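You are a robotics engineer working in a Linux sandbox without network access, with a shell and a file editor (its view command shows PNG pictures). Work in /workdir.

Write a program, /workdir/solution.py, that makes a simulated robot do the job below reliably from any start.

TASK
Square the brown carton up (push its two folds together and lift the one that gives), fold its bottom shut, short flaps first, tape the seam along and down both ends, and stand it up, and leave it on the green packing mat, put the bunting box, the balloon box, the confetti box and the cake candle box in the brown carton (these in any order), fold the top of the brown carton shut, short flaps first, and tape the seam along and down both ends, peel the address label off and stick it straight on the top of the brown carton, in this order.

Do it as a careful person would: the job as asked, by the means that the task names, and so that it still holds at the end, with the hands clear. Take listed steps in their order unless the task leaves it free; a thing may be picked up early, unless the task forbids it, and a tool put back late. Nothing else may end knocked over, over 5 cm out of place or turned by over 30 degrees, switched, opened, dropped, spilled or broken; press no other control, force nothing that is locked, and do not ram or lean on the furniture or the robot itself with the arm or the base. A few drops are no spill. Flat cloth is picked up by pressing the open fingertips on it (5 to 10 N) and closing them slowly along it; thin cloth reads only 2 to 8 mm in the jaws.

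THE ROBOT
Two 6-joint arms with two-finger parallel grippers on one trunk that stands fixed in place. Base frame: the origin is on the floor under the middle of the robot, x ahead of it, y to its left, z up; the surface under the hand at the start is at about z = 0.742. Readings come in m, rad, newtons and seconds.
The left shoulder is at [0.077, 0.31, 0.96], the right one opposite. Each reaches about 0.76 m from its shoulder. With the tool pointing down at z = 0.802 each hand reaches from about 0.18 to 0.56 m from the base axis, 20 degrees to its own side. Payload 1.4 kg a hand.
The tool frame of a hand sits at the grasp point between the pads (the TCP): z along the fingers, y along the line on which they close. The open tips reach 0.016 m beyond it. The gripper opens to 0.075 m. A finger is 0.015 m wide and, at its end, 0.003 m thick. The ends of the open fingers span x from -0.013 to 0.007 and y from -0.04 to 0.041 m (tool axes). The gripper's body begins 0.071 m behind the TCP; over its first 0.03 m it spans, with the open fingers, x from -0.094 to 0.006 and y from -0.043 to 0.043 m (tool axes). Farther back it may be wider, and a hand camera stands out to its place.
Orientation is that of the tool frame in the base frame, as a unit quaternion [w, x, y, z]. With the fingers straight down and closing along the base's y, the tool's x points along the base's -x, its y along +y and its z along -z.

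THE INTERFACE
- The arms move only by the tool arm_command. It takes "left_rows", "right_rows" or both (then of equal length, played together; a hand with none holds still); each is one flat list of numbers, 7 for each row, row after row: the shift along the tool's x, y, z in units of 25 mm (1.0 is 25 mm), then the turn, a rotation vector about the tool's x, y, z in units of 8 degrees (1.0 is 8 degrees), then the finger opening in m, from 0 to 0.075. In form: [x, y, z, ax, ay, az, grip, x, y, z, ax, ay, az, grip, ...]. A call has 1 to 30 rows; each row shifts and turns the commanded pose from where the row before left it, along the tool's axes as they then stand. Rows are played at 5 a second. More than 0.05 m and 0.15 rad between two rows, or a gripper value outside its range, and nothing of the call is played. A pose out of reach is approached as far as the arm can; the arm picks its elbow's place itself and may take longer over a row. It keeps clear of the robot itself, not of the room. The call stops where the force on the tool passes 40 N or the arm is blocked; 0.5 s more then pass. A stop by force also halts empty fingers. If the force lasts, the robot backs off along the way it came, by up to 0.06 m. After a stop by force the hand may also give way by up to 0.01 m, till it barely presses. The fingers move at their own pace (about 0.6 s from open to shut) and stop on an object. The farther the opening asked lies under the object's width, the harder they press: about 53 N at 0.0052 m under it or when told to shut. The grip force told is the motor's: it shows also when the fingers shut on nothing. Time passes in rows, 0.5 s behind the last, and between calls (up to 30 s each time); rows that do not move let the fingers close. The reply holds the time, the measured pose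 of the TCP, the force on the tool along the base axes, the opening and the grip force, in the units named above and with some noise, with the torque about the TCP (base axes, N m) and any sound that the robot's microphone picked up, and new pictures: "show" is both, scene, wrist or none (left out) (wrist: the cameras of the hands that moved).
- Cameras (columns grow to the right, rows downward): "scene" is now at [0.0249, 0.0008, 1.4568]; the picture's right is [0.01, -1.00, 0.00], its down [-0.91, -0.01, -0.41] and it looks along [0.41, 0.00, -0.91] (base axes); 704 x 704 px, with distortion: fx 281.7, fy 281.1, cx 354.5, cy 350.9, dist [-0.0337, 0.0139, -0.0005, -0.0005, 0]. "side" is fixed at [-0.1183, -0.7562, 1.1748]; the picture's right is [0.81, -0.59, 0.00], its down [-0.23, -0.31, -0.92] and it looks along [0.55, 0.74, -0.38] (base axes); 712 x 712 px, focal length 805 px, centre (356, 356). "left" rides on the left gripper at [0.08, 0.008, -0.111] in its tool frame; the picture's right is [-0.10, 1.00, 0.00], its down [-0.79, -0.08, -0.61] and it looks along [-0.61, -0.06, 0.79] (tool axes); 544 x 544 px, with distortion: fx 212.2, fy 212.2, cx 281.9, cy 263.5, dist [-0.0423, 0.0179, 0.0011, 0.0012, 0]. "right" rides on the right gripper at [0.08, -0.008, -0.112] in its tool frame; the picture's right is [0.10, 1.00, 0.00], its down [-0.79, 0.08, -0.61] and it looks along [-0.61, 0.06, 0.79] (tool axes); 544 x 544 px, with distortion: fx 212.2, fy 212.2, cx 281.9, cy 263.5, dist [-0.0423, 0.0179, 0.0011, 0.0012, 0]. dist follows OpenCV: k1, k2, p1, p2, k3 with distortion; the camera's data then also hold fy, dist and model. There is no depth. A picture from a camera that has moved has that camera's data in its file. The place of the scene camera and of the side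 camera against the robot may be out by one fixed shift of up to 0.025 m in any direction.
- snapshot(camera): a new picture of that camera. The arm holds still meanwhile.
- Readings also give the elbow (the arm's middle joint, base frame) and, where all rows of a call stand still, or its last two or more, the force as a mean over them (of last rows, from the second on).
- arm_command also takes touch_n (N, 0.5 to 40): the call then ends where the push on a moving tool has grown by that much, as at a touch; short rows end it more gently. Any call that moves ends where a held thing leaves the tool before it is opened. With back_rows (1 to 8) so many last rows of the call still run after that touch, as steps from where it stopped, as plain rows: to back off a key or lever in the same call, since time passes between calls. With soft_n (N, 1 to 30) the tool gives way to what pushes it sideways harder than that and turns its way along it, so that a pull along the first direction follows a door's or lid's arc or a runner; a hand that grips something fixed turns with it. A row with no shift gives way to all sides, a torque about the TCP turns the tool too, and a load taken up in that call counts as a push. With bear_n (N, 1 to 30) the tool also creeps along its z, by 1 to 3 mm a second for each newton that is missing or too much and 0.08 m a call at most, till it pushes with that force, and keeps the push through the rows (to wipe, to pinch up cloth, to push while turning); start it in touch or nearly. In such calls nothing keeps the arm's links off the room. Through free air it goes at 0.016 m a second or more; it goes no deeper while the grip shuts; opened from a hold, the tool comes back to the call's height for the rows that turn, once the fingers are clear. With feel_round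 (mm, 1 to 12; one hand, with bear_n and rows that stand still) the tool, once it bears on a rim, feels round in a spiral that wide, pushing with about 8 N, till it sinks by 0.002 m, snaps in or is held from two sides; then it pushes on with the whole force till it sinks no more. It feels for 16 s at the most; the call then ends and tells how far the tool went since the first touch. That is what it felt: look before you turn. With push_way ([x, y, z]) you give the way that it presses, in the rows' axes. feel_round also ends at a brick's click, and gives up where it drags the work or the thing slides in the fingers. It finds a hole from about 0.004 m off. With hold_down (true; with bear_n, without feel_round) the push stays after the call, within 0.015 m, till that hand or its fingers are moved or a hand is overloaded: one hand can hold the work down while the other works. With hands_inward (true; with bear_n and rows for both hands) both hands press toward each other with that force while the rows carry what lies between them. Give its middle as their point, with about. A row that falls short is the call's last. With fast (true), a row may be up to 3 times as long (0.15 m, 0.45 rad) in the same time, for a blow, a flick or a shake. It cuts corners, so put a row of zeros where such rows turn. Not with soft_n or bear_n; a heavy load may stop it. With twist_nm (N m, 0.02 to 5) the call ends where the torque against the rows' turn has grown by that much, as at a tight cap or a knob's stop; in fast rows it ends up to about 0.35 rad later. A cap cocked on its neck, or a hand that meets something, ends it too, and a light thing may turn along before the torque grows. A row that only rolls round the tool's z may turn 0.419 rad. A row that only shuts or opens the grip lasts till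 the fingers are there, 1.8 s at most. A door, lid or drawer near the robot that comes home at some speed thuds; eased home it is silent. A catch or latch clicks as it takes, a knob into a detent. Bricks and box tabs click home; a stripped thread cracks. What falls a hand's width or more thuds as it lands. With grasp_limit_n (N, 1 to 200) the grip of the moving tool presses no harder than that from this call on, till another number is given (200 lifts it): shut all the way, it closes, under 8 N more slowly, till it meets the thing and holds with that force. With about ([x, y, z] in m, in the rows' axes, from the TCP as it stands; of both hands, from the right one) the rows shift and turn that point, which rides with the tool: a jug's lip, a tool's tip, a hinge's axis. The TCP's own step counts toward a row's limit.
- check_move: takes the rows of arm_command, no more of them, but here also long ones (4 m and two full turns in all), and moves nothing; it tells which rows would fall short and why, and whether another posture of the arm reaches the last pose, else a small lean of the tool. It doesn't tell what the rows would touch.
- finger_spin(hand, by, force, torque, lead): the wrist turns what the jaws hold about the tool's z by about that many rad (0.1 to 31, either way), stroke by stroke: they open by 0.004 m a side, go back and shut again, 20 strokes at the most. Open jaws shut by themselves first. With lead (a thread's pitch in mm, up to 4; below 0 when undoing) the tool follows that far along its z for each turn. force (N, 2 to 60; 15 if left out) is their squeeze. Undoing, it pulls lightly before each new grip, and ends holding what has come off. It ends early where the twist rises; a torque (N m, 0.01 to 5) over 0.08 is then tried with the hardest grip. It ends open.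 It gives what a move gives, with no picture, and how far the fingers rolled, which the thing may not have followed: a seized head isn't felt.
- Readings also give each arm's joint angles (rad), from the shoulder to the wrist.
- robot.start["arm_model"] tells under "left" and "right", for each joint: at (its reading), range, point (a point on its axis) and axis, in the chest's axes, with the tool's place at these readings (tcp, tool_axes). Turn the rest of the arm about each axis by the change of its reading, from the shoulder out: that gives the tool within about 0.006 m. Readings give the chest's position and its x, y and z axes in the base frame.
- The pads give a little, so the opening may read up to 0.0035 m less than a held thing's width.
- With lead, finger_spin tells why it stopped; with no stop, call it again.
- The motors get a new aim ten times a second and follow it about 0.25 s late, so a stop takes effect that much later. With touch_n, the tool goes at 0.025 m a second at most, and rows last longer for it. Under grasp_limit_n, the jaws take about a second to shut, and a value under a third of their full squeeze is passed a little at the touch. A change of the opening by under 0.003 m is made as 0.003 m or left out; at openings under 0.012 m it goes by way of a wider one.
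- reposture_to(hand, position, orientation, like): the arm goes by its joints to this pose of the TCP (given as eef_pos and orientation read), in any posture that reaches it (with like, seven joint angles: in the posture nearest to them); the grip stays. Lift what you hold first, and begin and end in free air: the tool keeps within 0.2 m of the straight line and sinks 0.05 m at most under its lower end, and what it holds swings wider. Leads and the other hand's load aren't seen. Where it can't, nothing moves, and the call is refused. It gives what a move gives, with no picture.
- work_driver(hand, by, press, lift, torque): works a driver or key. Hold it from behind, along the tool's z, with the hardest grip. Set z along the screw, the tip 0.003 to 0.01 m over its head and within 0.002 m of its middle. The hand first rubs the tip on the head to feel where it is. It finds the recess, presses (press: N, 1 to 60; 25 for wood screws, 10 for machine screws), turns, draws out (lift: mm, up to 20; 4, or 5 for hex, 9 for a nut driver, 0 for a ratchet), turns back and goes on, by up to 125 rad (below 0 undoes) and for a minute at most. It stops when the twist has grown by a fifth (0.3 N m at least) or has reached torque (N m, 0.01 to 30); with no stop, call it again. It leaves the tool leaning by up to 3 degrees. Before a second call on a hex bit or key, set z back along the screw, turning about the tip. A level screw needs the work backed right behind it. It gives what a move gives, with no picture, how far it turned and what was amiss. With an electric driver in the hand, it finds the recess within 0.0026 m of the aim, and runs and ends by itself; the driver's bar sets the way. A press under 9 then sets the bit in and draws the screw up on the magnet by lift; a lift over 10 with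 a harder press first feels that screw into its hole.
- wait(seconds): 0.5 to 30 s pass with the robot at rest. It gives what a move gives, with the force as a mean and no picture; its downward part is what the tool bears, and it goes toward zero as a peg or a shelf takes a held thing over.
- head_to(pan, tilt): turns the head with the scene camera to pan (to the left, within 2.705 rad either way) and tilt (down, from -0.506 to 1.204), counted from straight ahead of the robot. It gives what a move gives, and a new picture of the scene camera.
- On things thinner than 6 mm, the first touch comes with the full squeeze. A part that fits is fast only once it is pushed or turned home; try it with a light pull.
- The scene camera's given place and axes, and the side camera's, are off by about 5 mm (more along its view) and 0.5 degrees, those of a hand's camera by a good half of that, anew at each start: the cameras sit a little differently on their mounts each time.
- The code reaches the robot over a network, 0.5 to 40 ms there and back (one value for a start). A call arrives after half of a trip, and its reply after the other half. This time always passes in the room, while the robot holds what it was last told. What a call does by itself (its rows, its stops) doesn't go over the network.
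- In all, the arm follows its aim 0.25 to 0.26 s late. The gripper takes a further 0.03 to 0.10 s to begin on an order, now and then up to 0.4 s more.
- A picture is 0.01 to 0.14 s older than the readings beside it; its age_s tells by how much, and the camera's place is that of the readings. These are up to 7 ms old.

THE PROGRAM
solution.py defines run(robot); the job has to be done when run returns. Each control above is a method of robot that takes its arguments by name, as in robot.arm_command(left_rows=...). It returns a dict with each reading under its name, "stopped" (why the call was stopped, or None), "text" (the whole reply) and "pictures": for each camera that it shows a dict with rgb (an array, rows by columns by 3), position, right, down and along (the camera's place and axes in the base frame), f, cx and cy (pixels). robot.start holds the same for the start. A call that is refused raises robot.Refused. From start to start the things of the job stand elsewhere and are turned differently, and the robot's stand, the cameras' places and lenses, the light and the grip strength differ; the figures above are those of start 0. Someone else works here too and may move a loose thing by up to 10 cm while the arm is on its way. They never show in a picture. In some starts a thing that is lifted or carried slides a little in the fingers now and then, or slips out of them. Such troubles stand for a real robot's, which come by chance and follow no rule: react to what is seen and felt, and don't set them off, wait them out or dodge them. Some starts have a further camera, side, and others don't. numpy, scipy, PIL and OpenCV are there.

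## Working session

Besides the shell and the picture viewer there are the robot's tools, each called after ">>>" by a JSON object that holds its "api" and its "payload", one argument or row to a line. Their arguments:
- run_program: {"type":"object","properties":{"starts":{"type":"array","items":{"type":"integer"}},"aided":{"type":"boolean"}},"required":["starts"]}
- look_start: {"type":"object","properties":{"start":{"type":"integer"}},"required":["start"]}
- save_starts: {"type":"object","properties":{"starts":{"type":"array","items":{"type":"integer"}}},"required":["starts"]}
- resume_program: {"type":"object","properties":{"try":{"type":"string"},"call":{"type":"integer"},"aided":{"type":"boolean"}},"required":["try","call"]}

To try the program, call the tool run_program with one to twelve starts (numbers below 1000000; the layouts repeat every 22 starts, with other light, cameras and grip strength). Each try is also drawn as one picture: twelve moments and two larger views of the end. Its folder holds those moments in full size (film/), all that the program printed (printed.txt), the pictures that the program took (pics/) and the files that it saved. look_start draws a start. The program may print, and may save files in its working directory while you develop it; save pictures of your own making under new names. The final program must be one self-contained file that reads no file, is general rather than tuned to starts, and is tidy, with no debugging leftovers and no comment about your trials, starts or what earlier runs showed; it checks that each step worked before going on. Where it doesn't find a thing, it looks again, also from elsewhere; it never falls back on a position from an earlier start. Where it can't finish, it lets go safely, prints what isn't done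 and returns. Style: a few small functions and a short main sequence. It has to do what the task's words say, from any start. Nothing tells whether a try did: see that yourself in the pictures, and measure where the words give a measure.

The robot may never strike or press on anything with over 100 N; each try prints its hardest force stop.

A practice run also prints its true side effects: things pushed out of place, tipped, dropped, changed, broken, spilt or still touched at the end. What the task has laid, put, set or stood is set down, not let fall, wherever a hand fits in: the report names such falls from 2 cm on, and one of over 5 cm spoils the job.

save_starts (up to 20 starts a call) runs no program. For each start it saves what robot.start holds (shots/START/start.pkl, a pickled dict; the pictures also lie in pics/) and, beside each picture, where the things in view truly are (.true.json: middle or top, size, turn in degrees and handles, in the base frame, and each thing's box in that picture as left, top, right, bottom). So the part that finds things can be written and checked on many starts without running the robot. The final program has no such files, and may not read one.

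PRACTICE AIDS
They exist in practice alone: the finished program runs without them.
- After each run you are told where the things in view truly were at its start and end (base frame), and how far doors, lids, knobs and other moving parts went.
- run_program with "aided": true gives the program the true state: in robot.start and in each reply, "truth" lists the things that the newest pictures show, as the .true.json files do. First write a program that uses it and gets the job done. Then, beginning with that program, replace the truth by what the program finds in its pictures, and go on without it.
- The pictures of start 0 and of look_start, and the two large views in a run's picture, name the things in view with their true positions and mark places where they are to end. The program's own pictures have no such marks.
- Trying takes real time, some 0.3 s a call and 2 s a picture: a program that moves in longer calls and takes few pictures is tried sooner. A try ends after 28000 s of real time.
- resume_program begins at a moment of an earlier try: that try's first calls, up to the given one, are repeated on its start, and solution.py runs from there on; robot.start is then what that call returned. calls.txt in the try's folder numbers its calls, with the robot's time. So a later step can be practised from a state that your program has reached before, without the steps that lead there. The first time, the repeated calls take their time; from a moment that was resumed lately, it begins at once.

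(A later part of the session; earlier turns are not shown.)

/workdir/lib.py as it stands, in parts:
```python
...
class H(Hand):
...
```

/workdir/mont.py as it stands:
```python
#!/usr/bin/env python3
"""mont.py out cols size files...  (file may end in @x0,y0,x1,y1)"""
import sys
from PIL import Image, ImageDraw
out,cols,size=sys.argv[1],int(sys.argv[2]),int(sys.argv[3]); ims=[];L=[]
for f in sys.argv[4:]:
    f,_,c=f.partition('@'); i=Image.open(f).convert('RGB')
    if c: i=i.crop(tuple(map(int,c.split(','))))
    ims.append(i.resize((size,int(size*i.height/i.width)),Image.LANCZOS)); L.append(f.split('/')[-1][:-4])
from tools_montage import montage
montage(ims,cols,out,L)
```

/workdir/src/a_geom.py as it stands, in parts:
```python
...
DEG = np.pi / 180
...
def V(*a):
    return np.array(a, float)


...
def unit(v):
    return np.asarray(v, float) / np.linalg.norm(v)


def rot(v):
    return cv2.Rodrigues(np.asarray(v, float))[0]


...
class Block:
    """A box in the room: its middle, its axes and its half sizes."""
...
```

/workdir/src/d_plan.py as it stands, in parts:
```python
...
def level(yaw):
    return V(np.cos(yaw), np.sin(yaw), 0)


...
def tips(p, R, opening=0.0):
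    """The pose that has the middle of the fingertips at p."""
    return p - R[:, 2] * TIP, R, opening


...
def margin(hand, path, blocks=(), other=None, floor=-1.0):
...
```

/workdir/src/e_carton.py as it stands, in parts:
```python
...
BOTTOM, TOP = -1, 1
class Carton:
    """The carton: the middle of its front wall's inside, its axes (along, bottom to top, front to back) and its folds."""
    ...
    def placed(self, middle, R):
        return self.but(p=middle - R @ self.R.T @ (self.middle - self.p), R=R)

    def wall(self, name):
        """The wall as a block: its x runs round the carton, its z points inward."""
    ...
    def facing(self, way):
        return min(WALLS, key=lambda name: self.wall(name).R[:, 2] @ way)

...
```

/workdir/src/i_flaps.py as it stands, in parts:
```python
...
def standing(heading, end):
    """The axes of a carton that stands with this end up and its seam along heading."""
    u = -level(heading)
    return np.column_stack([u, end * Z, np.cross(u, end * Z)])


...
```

```bash
cd /workdir; cat src/i_flaps.py src/j_gun.py
```

```text
# ---------------------------------------------------------------- folding the flaps

def standing(heading, end):
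    """The axes of a carton that stands with this end up and its seam along heading."""
    u = -level(heading)
    return np.column_stack([u, end * Z, np.cross(u, end * Z)])


def on_flap(carton, name, angle, R, aside, radius=0.055, off=0.0):
    """The pose in which the shut fingertips hold this upper flap at angle, from outside."""
    crease, out, inward = carton.on_flap(name, carton.upper, angle)
    torque = np.clip(0.5 * (angle - carton.flaps[name, carton.upper]), 0, 0.27) * (off == 0)
    return pushing(tips(crease + aside + out * radius - inward * (BOARD / 2 + 0.003 + off), R), inward * torque / radius)


def stroke(rig, carton, hand, last, insets, hold, lever):
    """Push this hand's short flap in up to the angle last, at one of these distances from the near wall.

    The other hand, in the pose hold, answers the level part of the push lever times over."""
    s, square, holder = carton.seam, carton.but(skew=90 * DEG), rig.other(hand)
    name, yaw = carton.facing(hand.s * s), bearing(-hand.s * s) / DEG
    blocks = [*rig.things.values(), *[square.flap(wall, carton.upper) for wall in ("front", "back")]]
    first = carton.flaps[name, carton.upper]

    def arc(turn, steepest, inset):
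        def at(now, a, off=0.0):
            across = now.wall(name).R[:, 0] * np.sign(now.wall(name).R[0, 0])
            R = lean(yaw + hand.s * turn, np.interp(a / DEG, (70, 120), (35, steepest)))
            return on_flap(now, name, a, R, across * (inset - WIDE / 2), np.interp(a / DEG, (60, 100), (0.06, 0.052)), off)
        return [at(carton, first, 0.025), at(carton, first, 0.001), *[at(square, a) for a in np.linspace(first + 0.15, last, 9)]]

    path = choose(hand, [arc(*way) for way in product((0, 15, 30), (58, 50), insets)], blocks, [holder.body(holder.pose)], enough=0.006)
    rig.travel(hand, path[0][:3], carton.blocks())
    rig.settle({hand: path[0][:3]}, within=0.002)
    answers = [pushing(hold, hold[3] - lever * pose[3] * (1, 1, 0) * (pose[3] @ s * hand.s < 0)) for pose in path[1:]]
    rig.move({hand: path[1:], holder: answers}, speed=0.06, turn=0.5, rest=1)
    rig.move({hand: [pose[:3] for pose in path[-2:-7:-1]] + [backed(raised(path[-6], 0.015), 0.04)], holder: [hold]}, speed=0.12)
    return carton.folded(name, min(last - 29 * DEG, 72 * DEG))


def fold_right(rig, carton):
    """Fold the right short flap while the left hand holds the near flap.

    A first stroke creases it close to the held corner, where the push can't shear the walls."""
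    left, hold = take_near_flap(rig, [carton], [rig.left])
    carton = stroke(rig, carton, rig.right, 55 * DEG, [0.023], pushing(hold[0], -2 * Z), 1)
    stroke(rig, carton, rig.right, 120 * DEG, (0.075, 0.09), pushing(hold[0], -2 * Z), 1)
    lead(rig, left, hold)


def fold_left(rig, carton):
    """Fold the left short flap, while the right hand straddles its wall and holds its flap down in the carton, which locks it square."""
    s, right = carton.seam, rig.right
    crease = carton.on_flap(carton.facing(-s), carton.upper)[0] + 0.03 * np.cross(Z, s)

    def straddle(R):
        return [tips(crease + 0.016 * s + 0.045 * Z, R, 0.05), tips(crease + 0.016 * s - 0.008 * Z, R, 0.05),
                pushing(tips(crease + 0.023 * s - 0.026 * Z, R, 0.05), -5 * Z)]

    path = choose(right, [straddle(lean(bearing(s) / DEG - 90, pitch)) for pitch in (85, 75, 95)],
                  [carton.flap(wall, carton.upper) for wall in ("front", "back")], enough=0.006)
    rig.travel(right, path[0], carton.blocks())
    rig.settle({right: path[0]}, within=0.002)
    rig.move({right: path[1:]}, speed=0.06)
    tell(rig, 'braced')  # DEV
    stroke(rig, carton, rig.left, 120 * DEG, (0.06, 0.075), path[-1], 1.4)
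    rig.move({right: path[1::-1]}, speed=0.1)


def tuck(rig, carton):
    """Hold both short flaps down with the open right hand, and crease the near flap over them."""
    s, right = carton.seam, rig.right
    steps = [carton.folded(carton.near, a) for a in np.r_[np.linspace(carton.flaps[carton.near, carton.upper], 72 * DEG, 7), 42 * DEG]]
    left, fold = take_flap(rig, steps, carton.near, carton.upper, [rig.left],
                           lambda hand: [(LONG / 2 - 0.02, 0.056, swing) for swing in (85, 75, 95)])
    spot = carton.middle + (TALL / 2 - BOARD / 2) * Z + 0.03 * np.cross(s, Z)

    def press(R):
        return [tips(spot + 0.05 * Z, R, OPEN), pushing(tips(spot - 0.006 * Z, R, OPEN), -6 * Z)]

    path = choose(right, [press(lean(bearing(s) / DEG - 90, pitch)) for pitch in (80, 72, 65)],
                  [step.flap(wall, carton.upper) for step in steps for wall in ("front", "back")], bodies(left, fold[-3:-2]), enough=0.006)
    rig.travel(right, path[0], carton.blocks())
    rig.settle({right: path[0]})
    rig.move({right: path[1:]}, speed=0.05, rest=1)
    tell(rig, 'pressed')  # DEV
    rig.move({left: fold[:-2]}, speed=0.08, turn=0.4, rest=10)
    tell(rig, 'tucked')  # DEV
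    rig.move({right: path[:1]}, speed=0.1)
    lead(rig, left, fold[-2:])
    return steps[-1]


def fold_long(rig, carton):
    """Shut the near flap and then the far one, and leave the left hand's fingers on the two of them."""
    left, right = rig.hands
    s, things = carton.seam, list(rig.things.values())
    yaw = bearing(s) / DEG

    def arc(name, R, along):
        start = carton.flaps[name, carton.upper]
        return [on_flap(carton, name, start, R, along * s, 0.06, off=0.025)] + [
            on_flap(carton, name, a, R, along * s, 0.06) for a in np.linspace(start, 90 * DEG, int(4 - start / 0.3) + 5)]

    hook = choose(left, [arc(carton.far, lean(yaw - 180 + turn, pitch), LONG / 2 - 0.025)
                         for turn in (0, 10, 20) for pitch in (30, 22)], things)
    push = choose(right, [arc(carton.near, lean(yaw - 90 + turn, pitch), along)
                          for along in (0.0, -0.02) for turn in (25, 40, 10) for pitch in (50, 60)], things, bodies(left, hook), enough=0.012)
    rig.travel(right, push[0][:3], carton.blocks())
    rig.move({right: push[1:] + [pushing(push[-1], -16 * Z)]}, speed=0.06, rest=1)
    carton = carton.folded(carton.near, 90 * DEG)
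    rig.travel(left, hook[0][:3], carton.blocks())
    rig.move({left: hook[1:]}, speed=0.06, rest=1)
    tell(rig, 'long in')  # DEV
    hold = tips(carton.middle + (TALL / 2 + 0.005) * Z + (LONG / 2 - 0.025) * s, hook[0][1], 0.034)
    rig.move({left: [raised(hold, 0.003), pushing(hold, -12 * Z)]}, speed=0.02, rest=2)
    rig.move({right: [backed(push[-1], 0.06)]}, speed=0.1)
    return carton.folded(carton.far, 90 * DEG)


# ---------------------------------------------------------------- the tape gun

ROLLER, ROLLER_RADIUS, HANDLE, GUN_WEIGHT = V(0.1415, -0.0505, 0), 0.012, V(-0.045, -0.0175, -0.004), 3.9
GUN_CENTRE = V(0.02, -0.005, 0)
GUN = np.array([(f, -0.0175, 0, 0.019) for f in (-0.138, -0.11, -0.08, -0.05, -0.02)]
               + [(0.04 + 0.03 * np.cos(a), 0.008 + 0.03 * np.sin(a), 0, 0.029) for a in np.arange(8) * np.pi / 4]
               + [(f, l, z, 0.014) for f, l in ((0.1415, -0.0505), (0.115, -0.03)) for z in (-0.014, 0.014)])


def lying_gun(handle, yaw):
    R = rot(yaw * Z)
    return Block(handle - R @ HANDLE, R, V(0.1535, 0.0625, 0.029))


def take_gun(rig, blocks, facing, then=()):
    """Grip the lying gun's handle from above, the fingers' slope toward its nose (0) or its end (180)."""
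    hand, gun = rig.right, rig.things.pop("gun")

    def ways():
        for pitch in (90, 80, 70, 60, 50) if facing == 0 else (90,):
            R = lean(facing, pitch)
            poses = [(g.p + g.R @ (HANDLE - 0.025 * X * (facing == 0)), g.R @ R, 0.05) for g in (gun, *then)]
            yield [raised(poses[0], 0.06), *poses]

    path = choose(hand, ways(), [*rig.things.values(), *blocks])
    rig.travel(hand, path[0], [gun, *blocks])
    rig.settle({hand: raised(path[1], 0.045)}, within=0.002)
    rig.move({hand: path[1:2]}, speed=0.08, rest=1)
    rig.grip(hand, 0.0, grasp_limit_n=200)
    say('   gun grip', hand.opening)  # DEV
    p, R = path[1][:2]
    hand.hold(np.column_stack([(gun.p + GUN[:, :3] @ gun.R.T - p) @ R, GUN[:, 3]]), GUN_WEIGHT, (gun.p + gun.R @ GUN_CENTRE - p) @ R)
    return [(*pose[:2], 0.0) for pose in path[1:]], ((p - gun.p) @ gun.R, gun.R.T @ R)


def lay_gun(rig, pose, gun):
    hand = rig.right
    hand.hold()
    rig.move({hand: [pose]}, speed=0.04, rest=1)
    rig.grip(hand, 0.05)
    rig.move({hand: [raised((*pose[:2], 0.05), 0.06)]}, speed=0.1)
    rig.things["gun"] = gun


def turn_gun(rig, blocks, handle, yaw):
    """Lay the gun with its handle at this place and its nose toward yaw."""
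    gun = rig.things["gun"]
    start, first = gun.p + gun.R @ HANDLE, bearing(gun.R[:, 0])
    steps = [lying_gun(start + (handle - start) * t, first + (yaw - first) * t) for t in np.linspace(0, 1, 7)]
    path, _ = take_gun(rig, blocks, 0, steps[1:])
    rig.move({rig.right: [raised(pose, 0.012) for pose in path]}, speed=0.08, turn=0.5)
    lay_gun(rig, path[-1], steps[-1])


def gun_pose(grip, roller, s, rise, force=0 * Z):
    """The hand's pose that has the roller at a point and pressing with a force, and the handle leading along s and raised by rise degrees."""
    nose, left = -s * np.cos(rise * DEG) - Z * np.sin(rise * DEG), Z * np.cos(rise * DEG) - s * np.sin(rise * DEG)
    G = np.column_stack([nose, left, np.cross(nose, left)])
    p = roller + G @ (grip[0] - ROLLER)
    return p, G @ grip[1], 0.0, np.r_[force, np.cross(roller - p, force)]


def tape(rig, carton):
    """Roll one strip up the right wall, along the seam and down the left wall; the left hand starts on the two long flaps."""
    left, right = rig.hands
    s, top, blocks, things = carton.seam, carton.top, carton.blocks(), list(rig.things.values())
    end, r, depth, force = LONG / 2 + BOARD, ROLLER_RADIUS, 0.068, 4.5
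    gun, facing = rig.things["gun"], left.pose[1]

    def hold(along, force, height=0.004):
        return pushing(tips(top + along * s + height * Z, facing, 0.034), -force * Z)

    def roll(along, height, rise, onward=0.0, down=0.0):
        return gun_pose(grip, top + along * s + height * Z, s, rise, force * (onward * s - down * Z))

    def last_wall(rise):
        return [roll(end - 0.012, r, rise, 0, 1), roll(end + 0.002, r, rise, 0, 0.7), roll(end + 0.011, 0.008, rise, 0, 0.35),
                roll(end + r + 0.002, -0.003, rise), roll(end + r, -0.01, rise, -1), roll(end + r, -depth - 0.005, rise, -1),
                roll(end + r + 0.02, -depth, rise)]

    rig.move({left: [hold(0.08, 9), hold(0, 9), hold(0, 20)]}, speed=0.06)
    lying, grip = take_gun(rig, blocks, 180)
    rig.move({right: [raised(lying[0], 0.1)]}, speed=0.1)
    ready = roll(-end - 0.04, -depth, 90)
    rig.travel(right, ready[:3], blocks)
    rig.settle({right: ready}, within=0.002)
    rig.move({right: [roll(-end - r, -depth, 95), roll(-end - r, -depth, 95, 1)]}, speed=0.04, rest=2)
    rig.move({right: [roll(-end - r, 0, 90, 1), roll(-end - 0.008, 0.009, 88, 0.7, 0.35), roll(0.008 - end, r, 84, 0.25, 0.7),
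                      roll(0.03 - end, r, 75, 0, 1)]}, speed=0.04)
    rig.move({right: [roll(-0.04, r, 70, 0, 1), roll(0, r, 70, 0, 1.4)], left: [hold(0.05, 9), hold(0.095, 9)]}, speed=0.04)
    rig.move({left: [hold(0.1, 0, 0.01), hold(0.2, 0)]}, speed=0.1)
    rig.travel(left, overhead(left), blocks)
    finish = choose(right, [last_wall(rise) for rise in (22, 27, 32)], things, enough=0.02)
    rig.move({right: finish[:1]}, speed=0.04)
    spots = [top + along * s + 0.055 * np.cross(Z, s) + 0.003 * Z for along in (0, -0.03)]
    above, press = choose(left, [[raised(tips(spot, lean(yaw, pitch)), h) for h in (0.04, 0)]
                                 for spot, pitch, yaw in product(spots, (45, 55), (-30, -15, -45))], (), [np.vstack(bodies(right, finish))])
    rig.travel(left, above, blocks)
    rig.move({left: [press, pushing(press, -18 * Z)]}, speed=0.06, rest=1)
    rig.move({right: finish[1:]}, speed=0.04)
    rig.move({left: [press, above]}, speed=0.1)
    rig.travel(left, overhead(left), blocks)
    rig.move({right: [roll(end + 0.045, -depth - 0.005, 52), roll(end + 0.05, 0.07, 55), roll(0, 0.07, 65)]}, speed=0.1)
    rig.travel(right, raised(lying[0], 0.06), blocks)
    rig.move({right: [raised(lying[0], 0.004)]}, speed=0.06)
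    lay_gun(rig, lying[0], gun)
```

```bash
cd /workdir; cat src/z_dev.py e27.py; cat dry.py last.sh lib.py
```

```text
# ================================================================ dev harness
import pickle, os, sys, json, traceback, time
np.set_printoptions(precision=3, suppress=True, linewidth=170)
LOG = open('log.txt', 'w'); DRY = False; HOOK = None
def say(*a):
    print(*a, file=LOG); LOG.flush()
class Counted:
    def __init__(s, robot, n=0): s.r = robot; s.n = n; s.start = robot.start; s.truth = {}; s.note(robot.start)
    def note(s, r):
        s.now = {t['name']: t for t in r.get('truth', [])}
        s.truth.update(s.now)
    def __getattr__(s, name):
        f = getattr(s.r, name)
        def g(**k):
            r = f(**k); s.n += 1; s.note(r)
            if r.get('stopped'): say('   [%d] stop:' % s.n, str(r['stopped'])[:150])
            for line in r.get('text', '').split('\n'):
                if not line.startswith(('left_', 'right_', 'clock', 'chest', 'head', 'left joints', 'right joints', 'stopped in', 'stops so', 'taken')) and line: say('   [%d] text:' % s.n, line[:200])
            return r
        return g
class Packer(pickle.Pickler):
    def persistent_id(s,o):
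        return (type(o).__name__,o.__dict__) if globals().get(type(o).__name__) is type(o) and hasattr(o,'__dict__') else None
class Unpacker(pickle.Unpickler):
    def persistent_load(s,k):
        o=globals()[k[0]].__new__(globals()[k[0]]); o.__dict__.update(k[1]); return o
def checkpoint(rig, name, **state):
    robot, reply = rig.robot, rig.reply; rig.robot = rig.reply = None
    f=open(f'cp_{name}.pkl', 'wb'); Packer(f,4).dump(dict(n=robot.n, truth=robot.truth, rig={k: v for k, v in rig.__dict__.items() if k not in ('left', 'right', 'hands')}, hands=[h.__dict__ for h in rig.hands], state=state)); f.close()
    rig.robot, rig.reply = robot, reply; say('== checkpoint', name, 'call', robot.n)
def restore(robot, path):
    d = Unpacker(open(path, 'rb')).load(); c = Counted(robot, d['n']); c.truth = {**d['truth'], **c.truth}
    rig = Rig.__new__(Rig); rig.things={}; rig.__dict__.update(d['rig']); rig.robot, rig.reply = c, robot.start
    rig.hands = [Hand.__new__(Hand) for _ in range(2)]
    for h, s in zip(rig.hands, d['hands']): h.trim=np.zeros(3); h.hold(); h.__dict__.update(s)
    rig.left, rig.right = rig.hands
    globals()['RIG'] = rig
    return rig, d['state']
def tell(rig, tag='', cams=('side',), names=None):
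    T = {}
    for c in cams:
        rig.call('snapshot', camera=c); T.update(rig.robot.now)
    out = []
    for n, t in T.items():
        if 'now' in t: out.append(n[13:].replace(' flap', '').replace('bottom', 'B').replace('top', 'T') + '=%.0f' % t['now'])
        elif n in (names or ('brown carton',)): out.append('%s %s y%s t%s' % (n, t.get('centre'), t.get('yaw'), t.get('tilt')))
    out = [o.replace('brown carton','C').replace('front ','f').replace('back ','b').replace('left ','l').replace('right ','r') for o in out if not o.endswith(('=0','=-0')) and not o.startswith('back wall')]
    say('[%d]' % rig.robot.n, tag, 'L', rig.left.pose[0], rig.left.force.round(0), 'R', rig.right.pose[0], rig.right.force.round(0), ' '.join(sorted(out)))
    return T
def run(robot):
    try: experiment(robot)
    except Exception: say(traceback.format_exc()); print('EXC')
    pickle.dump(DATA,open('data.pkl','wb'))
DATA=[]; _play=Rig.play
def play(rig,tracks,**o):
    r=_play(rig,tracks,**o)
    if not r:
        for h in rig.hands: DATA.append((h.side,h.aim,h.reading,h.force,h.torque))
    return r
Rig.play=play
def tip(p,Rm,g=0.0): return (p-Rm[:,2]*TIP,Rm,g)
def flat(T):
    c=T['brown carton']; C=V(*c['centre'][:2],0.742); a=c['yaw']*DEG; u=V(np.cos(a),np.sin(a),0); return C,u,np.cross(Z,u)
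def stiff(rig,h):
    q0=joints_for(h.side,*h.aim)[0]; q1=joints_for(h.side,*h.reading)[0]; p,_,P,A=chain(h.side,q1); J=np.vstack([np.cross(A,p-P).T,A.T])
    say('     ',h.side,'dq',q1-q0,'tau',(J.T@np.r_[h.force,rig.reply[h.side+'_wrist_torque']]).round(2))
def chk(h,pose,tag=''):
    b=balls(h.side,pose[:2],pose[2] if len(pose)>2 else 0); say('   chk',tag,h.side,'room %.2f plinth %.3f table %.3f'%(h.room(pose[:2]),PLINTH.clearance(b),TABLE.clearance(b[4:])))
def fresh(robot):
    rig=Rig(Counted(robot)); globals()['RIG']=rig; return rig
def low(p,Rm,g=0.075):
    "pose that puts the lower finger's tip at p"
    up=Rm[:,1]*np.sign(Rm[2,1]); return (p-Rm[:,2]*TIP+up*(g/2+0.0015),Rm,g)
def campose(at, target, up):
    "tool pose that puts the hand camera at `at`, with `target` in the free upper part of the picture; `up`: where tool x points"
    d=unit(target-at); R=frame(d,up)@rot(Y*12*DEG); return at-R@CAMERA,R
def merit(h,pose,blocks=()):
    b=balls(h.side,pose[:2],pose[2] if len(pose)>2 else 0)
    return min(h.room(pose[:2])*0.1,PLINTH.clearance(b),TABLE.clearance(b[4:]),*[k.clearance(b) for k in blocks])
def bestview(h,at,target,other=None,blocks=()):
    d=unit(target-at); e=unit(np.cross(d,V(0.3,0.2,1))); out=[]
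    ob=balls(other.side,other.pose,other.opening) if other else None
    for a in np.arange(0,360,15)*DEG:
        for t in (-5,0,5):
            R=frame(d,rot(d*a)@e)@rot(Y*t*DEG); pose=(at-R@CAMERA,R,0.075); m=merit(h,pose,blocks)
            if other:
                b=balls(h.side,pose[:2],0.075); m=min(m,(np.linalg.norm(b[:,None,:3]-ob[None,:,:3],axis=2)-b[:,None,3]-ob[None,:,3]).min())
            out.append((m,pose))
    m,pose=max(out,key=lambda o:o[0]); say('   view merit %.3f'%m,pose[0]); return pose if m>0.005 else None
def truth_blocks(T,gun=None):
    out=[]
    for n,t in T.items():
        if n.endswith(' box') or n in ('label feeder','red tape gun'): out.append(Block(t['centre'],rot(Z*t['yaw']*DEG),V(*t['size'])/2))
    if gun and 'red tape gun' not in T: out.append(Block(V(gun[0],gun[1],0.769),rot(Z*gun[2]*DEG),V(0.307,0.125,0.058)/2))
    return out
def angles(T): return {n[13:].replace(' flap','').replace('bottom','B').replace('top','T'):t['now'] for n,t in T.items() if 'now' in t}
def true_carton(rig,guess=None,cams=('side','scene'),tag='see'):
    if DRY: return guess
    T=tell(rig,tag,cams); old=rig.robot.truth; c=guess.but() if guess else None
    if c is None:
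        C,u,v=flat(old); c=Carton(C+BOARD*Z,np.column_stack([u,v,Z]))
    for n,t in T.items():
        w=n.split()
        if 'now' not in t: continue
        if w[3]=='wall': c.skew=(180-t['now'] if w[2]=='back' else t['now'])*DEG
        else: c.flaps[w[2],1 if w[3]=='top' else -1]=t['now']*DEG
    def res(x):
        k=c.but(p=c.p+x[:3],R=rot(x[3:])@c.R); out=[]
        for n,t in T.items():
            w=n.split()
            if n=='brown carton': out+=[*(k.wall('front').p-t['centre'])]
            elif 'now' in t: out+=[*((k.wall(w[2]) if w[3]=='wall' else k.flap(w[2],1 if w[3]=='top' else -1)).p-t['centre'])]
        return np.r_[out,x*1e-4]
    f=least_squares(res,np.zeros(6)); x=f.x
    if abs(f.fun).max()>0.002: say('   true_carton misfit %.4f'%abs(f.fun).max())
    return c.but(p=c.p+x[:3],R=rot(x[3:])@c.R)
def flatten(c):
    "the same carton with its axes snapped to the level"
    k=np.argmax(abs(c.R[2])); n=c.R[:,k]*np.sign(c.R[2,k]); ax=np.cross(n,Z)
    return c.placed(c.middle,rot(ax)@c.R)
def why(hand,path,blocks,other=None):
    out=[]
    for n,pose in enumerate(path):
        q,r=joints_for(hand.side,*pose[:2]); m=np.minimum(q-LOW,HIGH-q); out.append((0.15*r if r>=0.03 else r-1,n,'reach' if r<m.min()-1e-9 else 'J%d'%(m.argmin()+1)))
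        if r<0.03: continue
        b=hand.body(pose)
        for k,blk,bb,e in [('plinth',PLINTH,b,0),('table',TABLE,b[10:],0.004)]+[('blk%d'%i,x,b,0) for i,x in enumerate(blocks)]:
            cl=[blk.clearance(x[None]) for x in bb]; out.append((min(cl)+e,n,'%s/ball%d'%(k,np.argmin(cl)+len(b)-len(bb))))
        if other is not None: out.append((apart(b,other[min(n,len(other)-1)]),n,'other'))
    seen=set(); res=[]
    for v,n,k in sorted(out):
        if k.split('/')[0] not in seen and len(res)<3 and v<0.03: seen.add(k.split('/')[0]); res.append('%s@%d %.3f'%(k,n,v))
    return ', '.join(res)

_move=Rig.move; STEP=0
def move(rig,paths,**o):
    n=max(len(p) for p in paths.values())
    if not STEP or n<8 or DRY: return _move(rig,paths,**o)
    for k in range(0,n,STEP):
        r=_move(rig,{h:p[k:k+STEP] for h,p in paths.items() if p[k:k+STEP]},**o); tell(rig,'step%d'%k)
        if r: return r
Rig.move=move
def experiment(robot):
    global STEP
    rig,st=restore(robot,'/workdir/runs/049_start7/cp_long.pkl'); L,R=rig.hands; c=st['c']; m=rig.mat
    rig.things={k:b for k,b in rig.things.items() if b.half[0]<0.15 or k=='board'}
    rig.things['gun']=g=Block(V(0.564,-0.331,0.769),rot(14*DEG*Z),V(0.1535,0.0625,0.029)); h=g.p+g.R@HANDLE
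    turn_gun(rig,c.blocks(),V(0.47,-0.38,h[2]),-85*DEG)
    tape(rig,c); c=flatten(true_carton(rig,c)); say(rig.robot.now.get('red tape gun'),rig.things['gun'].p)
    checkpoint(rig,'taped',c=c)
    g=c.placed(V(0.47,-0.02,m[2]+TALL/2+BOARD/2),standing(100*DEG,TOP)@rot(np.pi*Y)); say(g.R,c.R)
    for a in (np.pi,-np.pi):
        try: carry(rig,c,g,a); break
        except Failed as e: say(e)
    c=flatten(true_carton(rig,g)); checkpoint(rig,'upright',c=c)
#!/usr/bin/env python3
"""Runs solution.py against a kinematic stand-in, to catch reach errors and typos."""
import os,sys,pickle,numpy as np
from scipy.spatial.transform import Rotation
sys.path.insert(0,"/workdir"); os.makedirs('/tmp/dry',exist_ok=True); os.chdir('/tmp/dry')
G={}; exec(compile(open('/workdir/solution.py').read(),'solution.py','exec'),G)
class Mock:
    Refused=RuntimeError
    def __init__(s):
        s.start=pickle.load(open('/workdir/shots/%s/start.pkl'%(sys.argv[1] if len(sys.argv)>1 else 7),'rb')); s.P={}; s.g={}
    def reply(s,pics=()):
        r=dict(s.start); r['stopped']=None; r['text']=''; r['truth']=[]
        for h in G['RIG'].hands:
            p,R=s.P.get(h.side,h.aim); x,y,z,w=Rotation.from_matrix(R).as_quat()
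            r[h.side+'_eef_pos']=list(p); r[h.side+'_orientation']=[w,x,y,z]; r[h.side+'_opening']=s.g.get(h.side,h.grip)
        return r
    def arm_command(s,**k):
        for h in G['RIG'].hands:
            rows=np.reshape(k.get(h.side+'_rows',[]),(-1,7)); p,R=h.aim
            for r in rows:
                assert np.linalg.norm(r[:3])*0.025<0.0501*(3 if k.get('fast') else 1) and (np.linalg.norm(r[3:6])*8*np.pi/180<0.1501*(3 if k.get('fast') else 1) or np.linalg.norm(r[3:5])<1e-6) and 0<=r[6]<=0.075,r
                p=p+R@r[:3]*0.025; R=R@G['rot'](r[3:6]*8*np.pi/180); s.g[h.side]=r[6]
            s.P[h.side]=(p,R)
        return s.reply()
    def __getattr__(s,n): return lambda **k: s.reply()
G['DRY']=True
G['run'](Mock())
t=open('log.txt').read().split('\n'); print('\n'.join(l[:220] for l in t if not l.startswith(('[','      ')) or l.startswith('[np') or '-v' in sys.argv)[-2500:])
#!/bin/bash
# last.sh: print the newest run's log and make a montage of its side pictures
cd /workdir; d=$(ls -d runs/*/ | tail -1); echo $d; cat $d/log.txt | cut -c1-330
rm -f v/m1.png; cam=${1:-side}; cols=${2:-4}; size=${3:-400}; crop=${4:+@$4}
./mont.py v/m1.png $cols $size $(ls $d/pics/*_$cam.png | grep -v /000_ | tail -${5:-16} | sed "s/$/$crop/")
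import glob
exec(''.join(open(f).read() for f in sorted(glob.glob('/workdir/src/[a-y]_*.py'))))
np.set_printoptions(precision=3, suppress=True, linewidth=170)
def say(*a): pass
class H(Hand):
    def __init__(s,side): s.side,s.s,s.grip=side,SIDE[side],0.0; s.hold(); s.error=ERROR_MEAN*0; s.trim=np.zeros(3)
```

```bash
cd /workdir; grep -l squeezed runs/*/log.txt; for f in $(grep -l squeezed runs/*/log.txt); do echo $f; cut -c1-260 $f | tail -22; done; cat k6.py
```

```text
runs/035_start7/log.txt
runs/038_start7/log.txt
runs/039_start7/log.txt
runs/040_start7/log.txt
runs/035_start7/log.txt
[90] shifted L [0.361 0.033 0.755] [-0.  4.  8.] R [ 0.473 -0.061  0.894] [ 2.  1. -1.] C [0.464, 0.131, 0.744] y-87.0 t0 bB=-31 bT=-1 lwall=61 rB=-2 rwall=61
[92] over L [0.361 0.037 0.754] [-0. -0. 13.] R [0.465 0.064 0.886] [-2.  6. 21.] C [0.464, 0.131, 0.744] y-87.0 t0 bB=-31 bT=-1 lwall=112 rB=-18 rwall=112
[94] released L [0.362 0.046 0.757] [-0.  1.  1.] R [ 0.476 -0.137  0.953] [ 0.  0. -2.] C [0.464, 0.131, 0.744] y-87.0 t0 bB=-31 lwall=64 rB=-5 rwall=64
[97] out L [0.314 0.049 0.794] [ 0. -0. -0.] R [ 0.476 -0.137  0.953] [ 0. -0. -0.] C [0.464, 0.131, 0.744] y-87.0 t0 bB=-31 bT=-1 lwall=64 rB=-5 rwall=64
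== checkpoint square call 97
   choose left 0.011 [ 0.66  -0.732 -0.166] [-0.705 -0.681  0.198]
   choose right 0.040 [ 0.247  0.954 -0.171] [ 0.831 -0.299 -0.47 ]
[102] squeezed L [0.445 0.253 0.825] [-2.  5. -0.] R [0.465 0.008 0.833] [ 0. -5.  1.] C [0.464, 0.133, 0.744] y-87.0 t0 lT=1 lwall=89 rB=-5 rwall=89
[104] half L [0.453 0.198 0.924] [-1. -0.  0.] R [ 0.466 -0.037  0.92 ] [-1. -1. -0.] C [0.434, 0.107, 0.766] y-83.0 t12 bT=-1 lT=1 lwall=68 rB=-5 rwall=68
[106] down L [0.475 0.147 0.894] [1. 1. 4.] R [ 0.474 -0.089  0.89 ] [-1. -5.  6.] C [0.434, 0.103, 0.745] y-84.0 t1 bT=2 lT=2 lwall=58 rB=-5 rwall=58
[109] free L [0.48  0.177 0.9  ] [ 0. -4.  8.] R [ 0.473 -0.125  0.877] [ 0. -0.  0.] C [0.434, 0.103, 0.748] y-84.0 t5 bT=2 lT=1 lwall=69 rB=-5 rwall=69
== checkpoint bottomup call 109
runs/038_start7/log.txt
   choose right 0.055 [ 0.275  0.821 -0.5  ] [-0.783 -0.111 -0.612]
[78] squeezed L [0.466 0.134 0.849] [ 0.  7. -0.] R [ 0.478 -0.106  0.851] [-0. -8.  0.] C [0.48, 0.033, 0.746] y-88.0 t1 bB=-31 lwall=78 rwall=78
[80] down L [0.478 0.052 0.906] [ 1. -4.  8.] R [ 0.514 -0.15   0.895] [-1. -1.  3.] C [0.48, 0.026, 0.744] y-84.0 t0 bB=-31 lwall=63 rwall=63
[83] see L [0.472 0.105 0.878] [-2. -1.  0.] R [ 0.525 -0.195  0.878] [-2.  1. -0.] C [0.48, 0.026, 0.744] y-84.0 t0 bB=-31 lwall=52 rwall=52
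== checkpoint bottomup call 83
   choose right -0.012 [ 0.335  0.748 -0.574] [-0.235 -0.523 -0.819]
Traceback (most recent call last):
  File "solution.py", line 928, in run
    try: experiment(robot)
         ~~~~~~~~~~^^^^^^^
  File "solution.py", line 1004, in experiment
    fold_short(rig,c); g=c.but(skew=90*DEG); g.flaps['left',-1]=g.flaps['right',-1]=80*DEG; c=flatten(true_carton(rig,g))
    ~~~~~~~~~~^^^^^^^
  File "solution.py", line 844, in fold_short
    paths[hand] = choose(hand, [arc(turn, steepest, -hand.s * camera) for turn in (15, 30, 45) for steepest in (65, 58) for camera in (0, 20)],
                  ~~~~~~^^^^^^^^^^^^^^^^^^^^^^^^^^^^^^^^^^^^^^^^^^^^^^^^^^^^^^^^^^^^^^^^^^^^^^^^^^^^^^^^^^^^^^^^^^^^^^^^^^^^^^^^^^^^^^^^^^^^^^^
  File "solution.py", line 579, in choose
    raise Failed(f"there is no room for the {hand.side} hand")
<run_path>.Failed: there is no room for the right hand

runs/039_start7/log.txt
[array([-0.008, -0.019,  0.01 ]), array([-0.007,  0.015,  0.015])]
[84] step L [0.473 0.089 0.943] [-2.  1.  0.] R [ 0.496 -0.124  0.943] [-2.  0.  0.] 
[array([-0.003, -0.018,  0.011]), array([-0.008,  0.015,  0.015])]
[86] step L [0.476 0.076 0.934] [ 2. -0. -1.] R [ 0.507 -0.137  0.936] [-2.  1.  0.] 
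[array([-0.001, -0.017,  0.01 ]), array([-0.008,  0.016,  0.014])]
[88] step L [0.477 0.063 0.926] [-2. -0. -0.] R [ 0.514 -0.15   0.928] [-2. -0.  0.] 
[array([ 0.002, -0.015,  0.012]), array([-0.009,  0.016,  0.013])]
[90] step L [0.478 0.053 0.907] [ 1. -2.  7.] R [ 0.513 -0.151  0.892] [ 0. -3.  3.] 
[array([ 0.003, -0.024,  0.032]), array([-0.01 ,  0.015,  0.015])]
[91] down L [0.478 0.053 0.907] [ 1. -2.  7.] R [ 0.513 -0.151  0.892] [ 0. -3.  3.] 
[94] see L [0.476 0.084 0.913] [-2. -6. 14.] R [ 0.525 -0.196  0.877] [-2.  0.  0.] 
== checkpoint bottomup call 94
   choose right 0.013 [ 0.212  0.791 -0.574] [-0.148 -0.554 -0.819]
   choose left 0.009 [ 0.41  -0.709 -0.574] [-0.566  0.296 -0.77 ]
[98] short in L [0.446 0.011 0.905] [-4. -5. 15.] R [ 0.496 -0.14   0.89 ] [-1. -0. -1.] 
[101] see L [0.423 0.082 1.005] [ 1. -0.  1.] R [ 0.488 -0.191  1.001] [ 0.  0. -1.] 
== checkpoint short call 101
   choose left 0.047 [ 0.224 -0.837 -0.5  ] [-0.129  0.483 -0.866]
   choose right 0.051 [ 0.628  0.527 -0.574] [-0.439 -0.369 -0.819]
[105] long in L [0.46  0.066 0.918] [ 1. -0.  1.] R [ 0.429 -0.031  0.912] [-2. -2.  0.] 
[109] see L [0.437 0.07  0.903] [0. 0. 1.] R [ 0.406 -0.05   0.967] [ 0.  1. -0.] 
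== checkpoint long call 109
runs/040_start7/log.txt
[82] k1 dz 0.005 L [0.467 0.134 0.855] [-0.  6.  0.] R [ 0.48  -0.106  0.857] [ 1. -7. -1.] C [0.48, 0.033, 0.749] y-87.0 t3 bB=-31 lwall=76 rwall=76
       [-0.14  6.08  0.47] [ 1.15 -6.96 -0.84] [('right wall', [0.486, -0.088, 0.829]), ('left wall', [0.476, 0.125, 0.82]), ('back wall', [0.482, 0.004, 0.9])]
[84] k1 dz 0.010 L [0.466 0.133 0.86 ] [-0.  6.  0.] R [ 0.48  -0.105  0.863] [ 1. -7. -1.] C [0.481, 0.034, 0.752] y-87.0 t5 bB=-31 lwall=74 rwall=74
       [-0.28  6.3   0.43] [ 0.62 -6.79 -0.69] [('right wall', [0.487, -0.087, 0.835]), ('left wall', [0.476, 0.125, 0.82]), ('back wall', [0.482, 0.004, 0.903])]
[86] k1 dz 0.020 L [0.46  0.126 0.87 ] [0. 3. 0.] R [ 0.476 -0.099  0.876] [ 2. -3. -1.] C [0.487, 0.037, 0.771] y-83.0 t15 bB=-31 lwall=62 rwall=62
       [0.02 2.63 0.07] [ 1.82 -2.63 -0.85] [('right wall', [0.501, -0.082, 0.872]), ('left wall', [0.476, 0.123, 0.819]), ('back wall', [0.49, 0.004, 0.92])]
[88] k1 dz 0.030 L [0.459 0.124 0.88 ] [-0.  2. -0.] R [ 0.473 -0.098  0.887] [ 0. -2. -1.] C [0.485, 0.037, 0.775] y-84.0 t17 bB=-31 lwall=60 rwall=60
       [-0.4   1.71 -0.39] [ 0.02 -1.5  -1.03] [('right wall', [0.499, -0.08, 0.881]), ('left wall', [0.476, 0.123, 0.819]), ('back wall', [0.489, 0.006, 0.925])]
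[90] k1 dz 0.000 L [0.459 0.125 0.852] [-0.  2.  1.] R [ 0.473 -0.099  0.861] [ 0. -2.  0.] C [0.487, 0.036, 0.773] y-83.0 t16 bB=-31 lwall=58 rwall=58
       [-0.35  1.83  1.15] [ 0.32 -2.12  0.49] [('right wall', [0.503, -0.086, 0.876]), ('left wall', [0.477, 0.118, 0.818]), ('back wall', [0.492, -0.004, 0.921])]
[92] k2 dz 0.000 L [0.448 0.107 0.858] [-0.  2.  1.] R [ 0.466 -0.085  0.873] [ 0. -2. -1.] C [0.486, 0.042, 0.792] y-82.0 t27 bB=-31 lwall=39 rwall=39
       [-0.15  1.9   1.43] [ 0.5  -1.64 -0.54] [('left wall', [0.477, 0.107, 0.815]), ('right wall', [0.502, -0.081, 0.91]), ('back wall', [0.493, -0.016, 0.932])]
[94] k2 dz 0.005 L [0.448 0.107 0.862] [ 1.  1. -0.] R [ 0.467 -0.083  0.878] [ 0. -1. -1.] C [0.487, 0.043, 0.794] y-82.0 t29 bB=-31 lwall=38 rwall=38
       [ 0.63  1.29 -0.13] [ 0.3  -0.67 -1.27] [('right wall', [0.504, -0.078, 0.914]), ('left wall', [0.477, 0.108, 0.815]), ('back wall', [0.494, -0.013, 0.935])]
[96] k2 dz 0.010 L [0.447 0.106 0.867] [-0.  1. -0.] R [ 0.466 -0.083  0.883] [ 1. -1. -1.] C [0.486, 0.043, 0.795] y-82.0 t29 bB=-31 lwall=38 rwall=38
       [-0.08  1.   -0.15] [ 0.54 -0.64 -1.05] [('right wall', [0.503, -0.077, 0.916]), ('left wall', [0.477, 0.109, 0.815]), ('back wall', [0.494, -0.011, 0.937])]
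[98] k2 dz 0.020 L [0.446 0.105 0.877] [-0.  1. -1.] R [ 0.465 -0.083  0.893] [ 1. -0. -1.] C [0.487, 0.044, 0.796] y-82.0 t30 bB=-31 lwall=40 rwall=40
       [-0.06  0.94 -0.65] [ 0.58 -0.5  -1.42] [('right wall', [0.503, -0.073, 0.92]), ('left wall', [0.477, 0.111, 0.816]), ('back wall', [0.494, -0.006, 0.94])]
[100] k2 dz 0.030 L [0.446 0.105 0.886] [ 0.  0. -0.] R [ 0.465 -0.083  0.904] [ 0. -1. -1.] C [0.487, 0.045, 0.797] y-82.0 t31 bB=-31 lwall=40 rwall=40
       [ 0.03  0.37 -0.35] [ 0.16 -0.53 -1.23] [('right wall', [0.503, -0.069, 0.923]), ('left wall', [0.477, 0.113, 0.817]), ('back wall', [0.493, -0.001, 0.943])]
[102] k2 dz 0.000 L [0.447 0.106 0.857] [-0.  1.  1.] R [ 0.464 -0.083  0.875] [ 0. -1. -0.] C [0.489, 0.043, 0.794] y-80.0 t29 bB=-31 lwall=38 rwall=38
       [-0.46  0.97  1.04] [ 0.46 -1.18 -0.12] [('left wall', [0.478, 0.107, 0.815]), ('right wall', [0.51, -0.078, 0.915]), ('back wall', [0.499, -0.014, 0.935])]
from lib import *
L,R=H('left'),H('right'); K=lean(180,90); grip=(HANDLE,K); R.hold(np.column_stack([(GUN[:,:3]-HANDLE)@K,GUN[:,3]]))
e=LONG/2+BOARD; r=0.012
for cx,cy,psi in [(0.47,-0.05,105),(0.47,0,110),(0.47,-0.1,100),(0.51,-0.05,105),(0.47,0.03,120)]:
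  for zt in (0.92,0.847):
    s=level(psi*DEG); top=V(cx,cy,zt); n=np.cross(s,Z); box=Block(top-0.05*Z,rot(psi*DEG*Z),V(e,0.078,0.05))
    for ph in (35,15):
        path=[gun_pose(grip,top+a*s+z*Z,s,ph)[:3] for a,z in ((e-0.03,r),(e+r,0),(e+r,-0.06),(e+r+0.04,-0.06))]
        mr=margin(R,path); B=np.vstack(bodies(R,path)); best=(-9,)
        for a,b,yaw,pitch,cam in product((-0.06,0,0.05,0.09),(-0.06,0,0.06),(-90,-60,-30,0),(40,55,70,85),(0,-60,60)):
            pose=tips(top+a*s+b*n+0.004*Z,lean(yaw,pitch,cam))
            if joints_for('left',*pose[:2])[1]<0.08: continue
            m=apart(L.body(pose),B)
            if m>best[0]: best=(round(m,3),a,b,yaw,pitch,cam)
        print(cx,cy,psi,zt,ph,'R %.3f'%mr,best)
```

```bash
cd /workdir; cat > k7.py <<'E'
from lib import *
L,R=H('left'),H('right'); mz=0.742
def steps(cx,cy,psi,ang):
    c=Carton(V(0,0,0),standing(psi*DEG,BOTTOM),90*DEG); c=c.placed(V(cx,cy,0.8685),c.R)
    out=[]
    for t in np.linspace(0,1,13):
        a=ang*t; h=max(0.1265*np.cos(a),-0.054*np.cos(a))+0.0785*np.sin(a)
        out.append(c.placed(V(cx,cy,mz+(h if t in(0,1) else 0.165 if a<2 else h+0.03)),rot(c.seam*a)@c.R))
    return out
for cx,cy,psi in [(0.45,0,90),(0.45,0,105),(0.5,0,105),(0.5,0.08,105),(0.5,-0.08,105),(0.54,0,105)]:
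  for ang in (np.pi,np.pi/2):
    S=steps(cx,cy,psi,ang); name=S[0].facing(S[0].seam); best=(-9,)
    box=Block(V(cx,cy+0.36,0.742),np.eye(3),V(0.2,0.15,0.036))
    for al,be,tau,up in product(range(0,360,15),(0,30,60,90),(25,35),(0,0.012)):
        path=[]
        for st in S:
            w=st.wall(name); n=w.R[:,2]; y=w.R@level(al*DEG); f=np.cross(Z,n)
            d=n*np.cos(tau*DEG)+(f*np.cos(be*DEG)-Z*np.sin(be*DEG))*np.sin(tau*DEG)
            z=unit(d-y*(d@y)); path.append(tips(w.p+up*w.R[:,1]-n*0.005,np.column_stack([np.cross(y,z),y,z]),0.055))
        m=margin(L,path,[box],floor=best[0])
        if m>best[0]: best=(round(m,3),al,be,tau,up)
    print(cx,cy,psi,round(ang,2),best)
E
python3 k7.py
```

```text
0.45 0 90 3.14 (np.float64(-1.074), 210, 60, 25, 0)
0.45 0 90 1.57 (np.float64(0.02), 240, 90, 35, 0.012)
0.45 0 105 3.14 (np.float64(-1.059), 180, 90, 35, 0.012)
0.45 0 105 1.57 (np.float64(0.011), 225, 90, 35, 0.012)
0.5 0 105 3.14 (np.float64(-0.021), 210, 90, 35, 0.012)
0.5 0 105 1.57 (np.float64(0.02), 240, 90, 35, 0.012)
0.5 0.08 105 3.14 (np.float64(-0.995), 105, 90, 25, 0.012)
0.5 0.08 105 1.57 (np.float64(0.02), 240, 90, 35, 0.012)
0.5 -0.08 105 3.14 (np.float64(-0.024), 240, 90, 25, 0.012)
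0.5 -0.08 105 1.57 (np.float64(0.02), 240, 90, 35, 0.012)
0.54 0 105 3.14 (np.float64(-0.019), 285, 90, 25, 0)
0.54 0 105 1.57 (np.float64(0.02), 240, 90, 35, 0.012)
```

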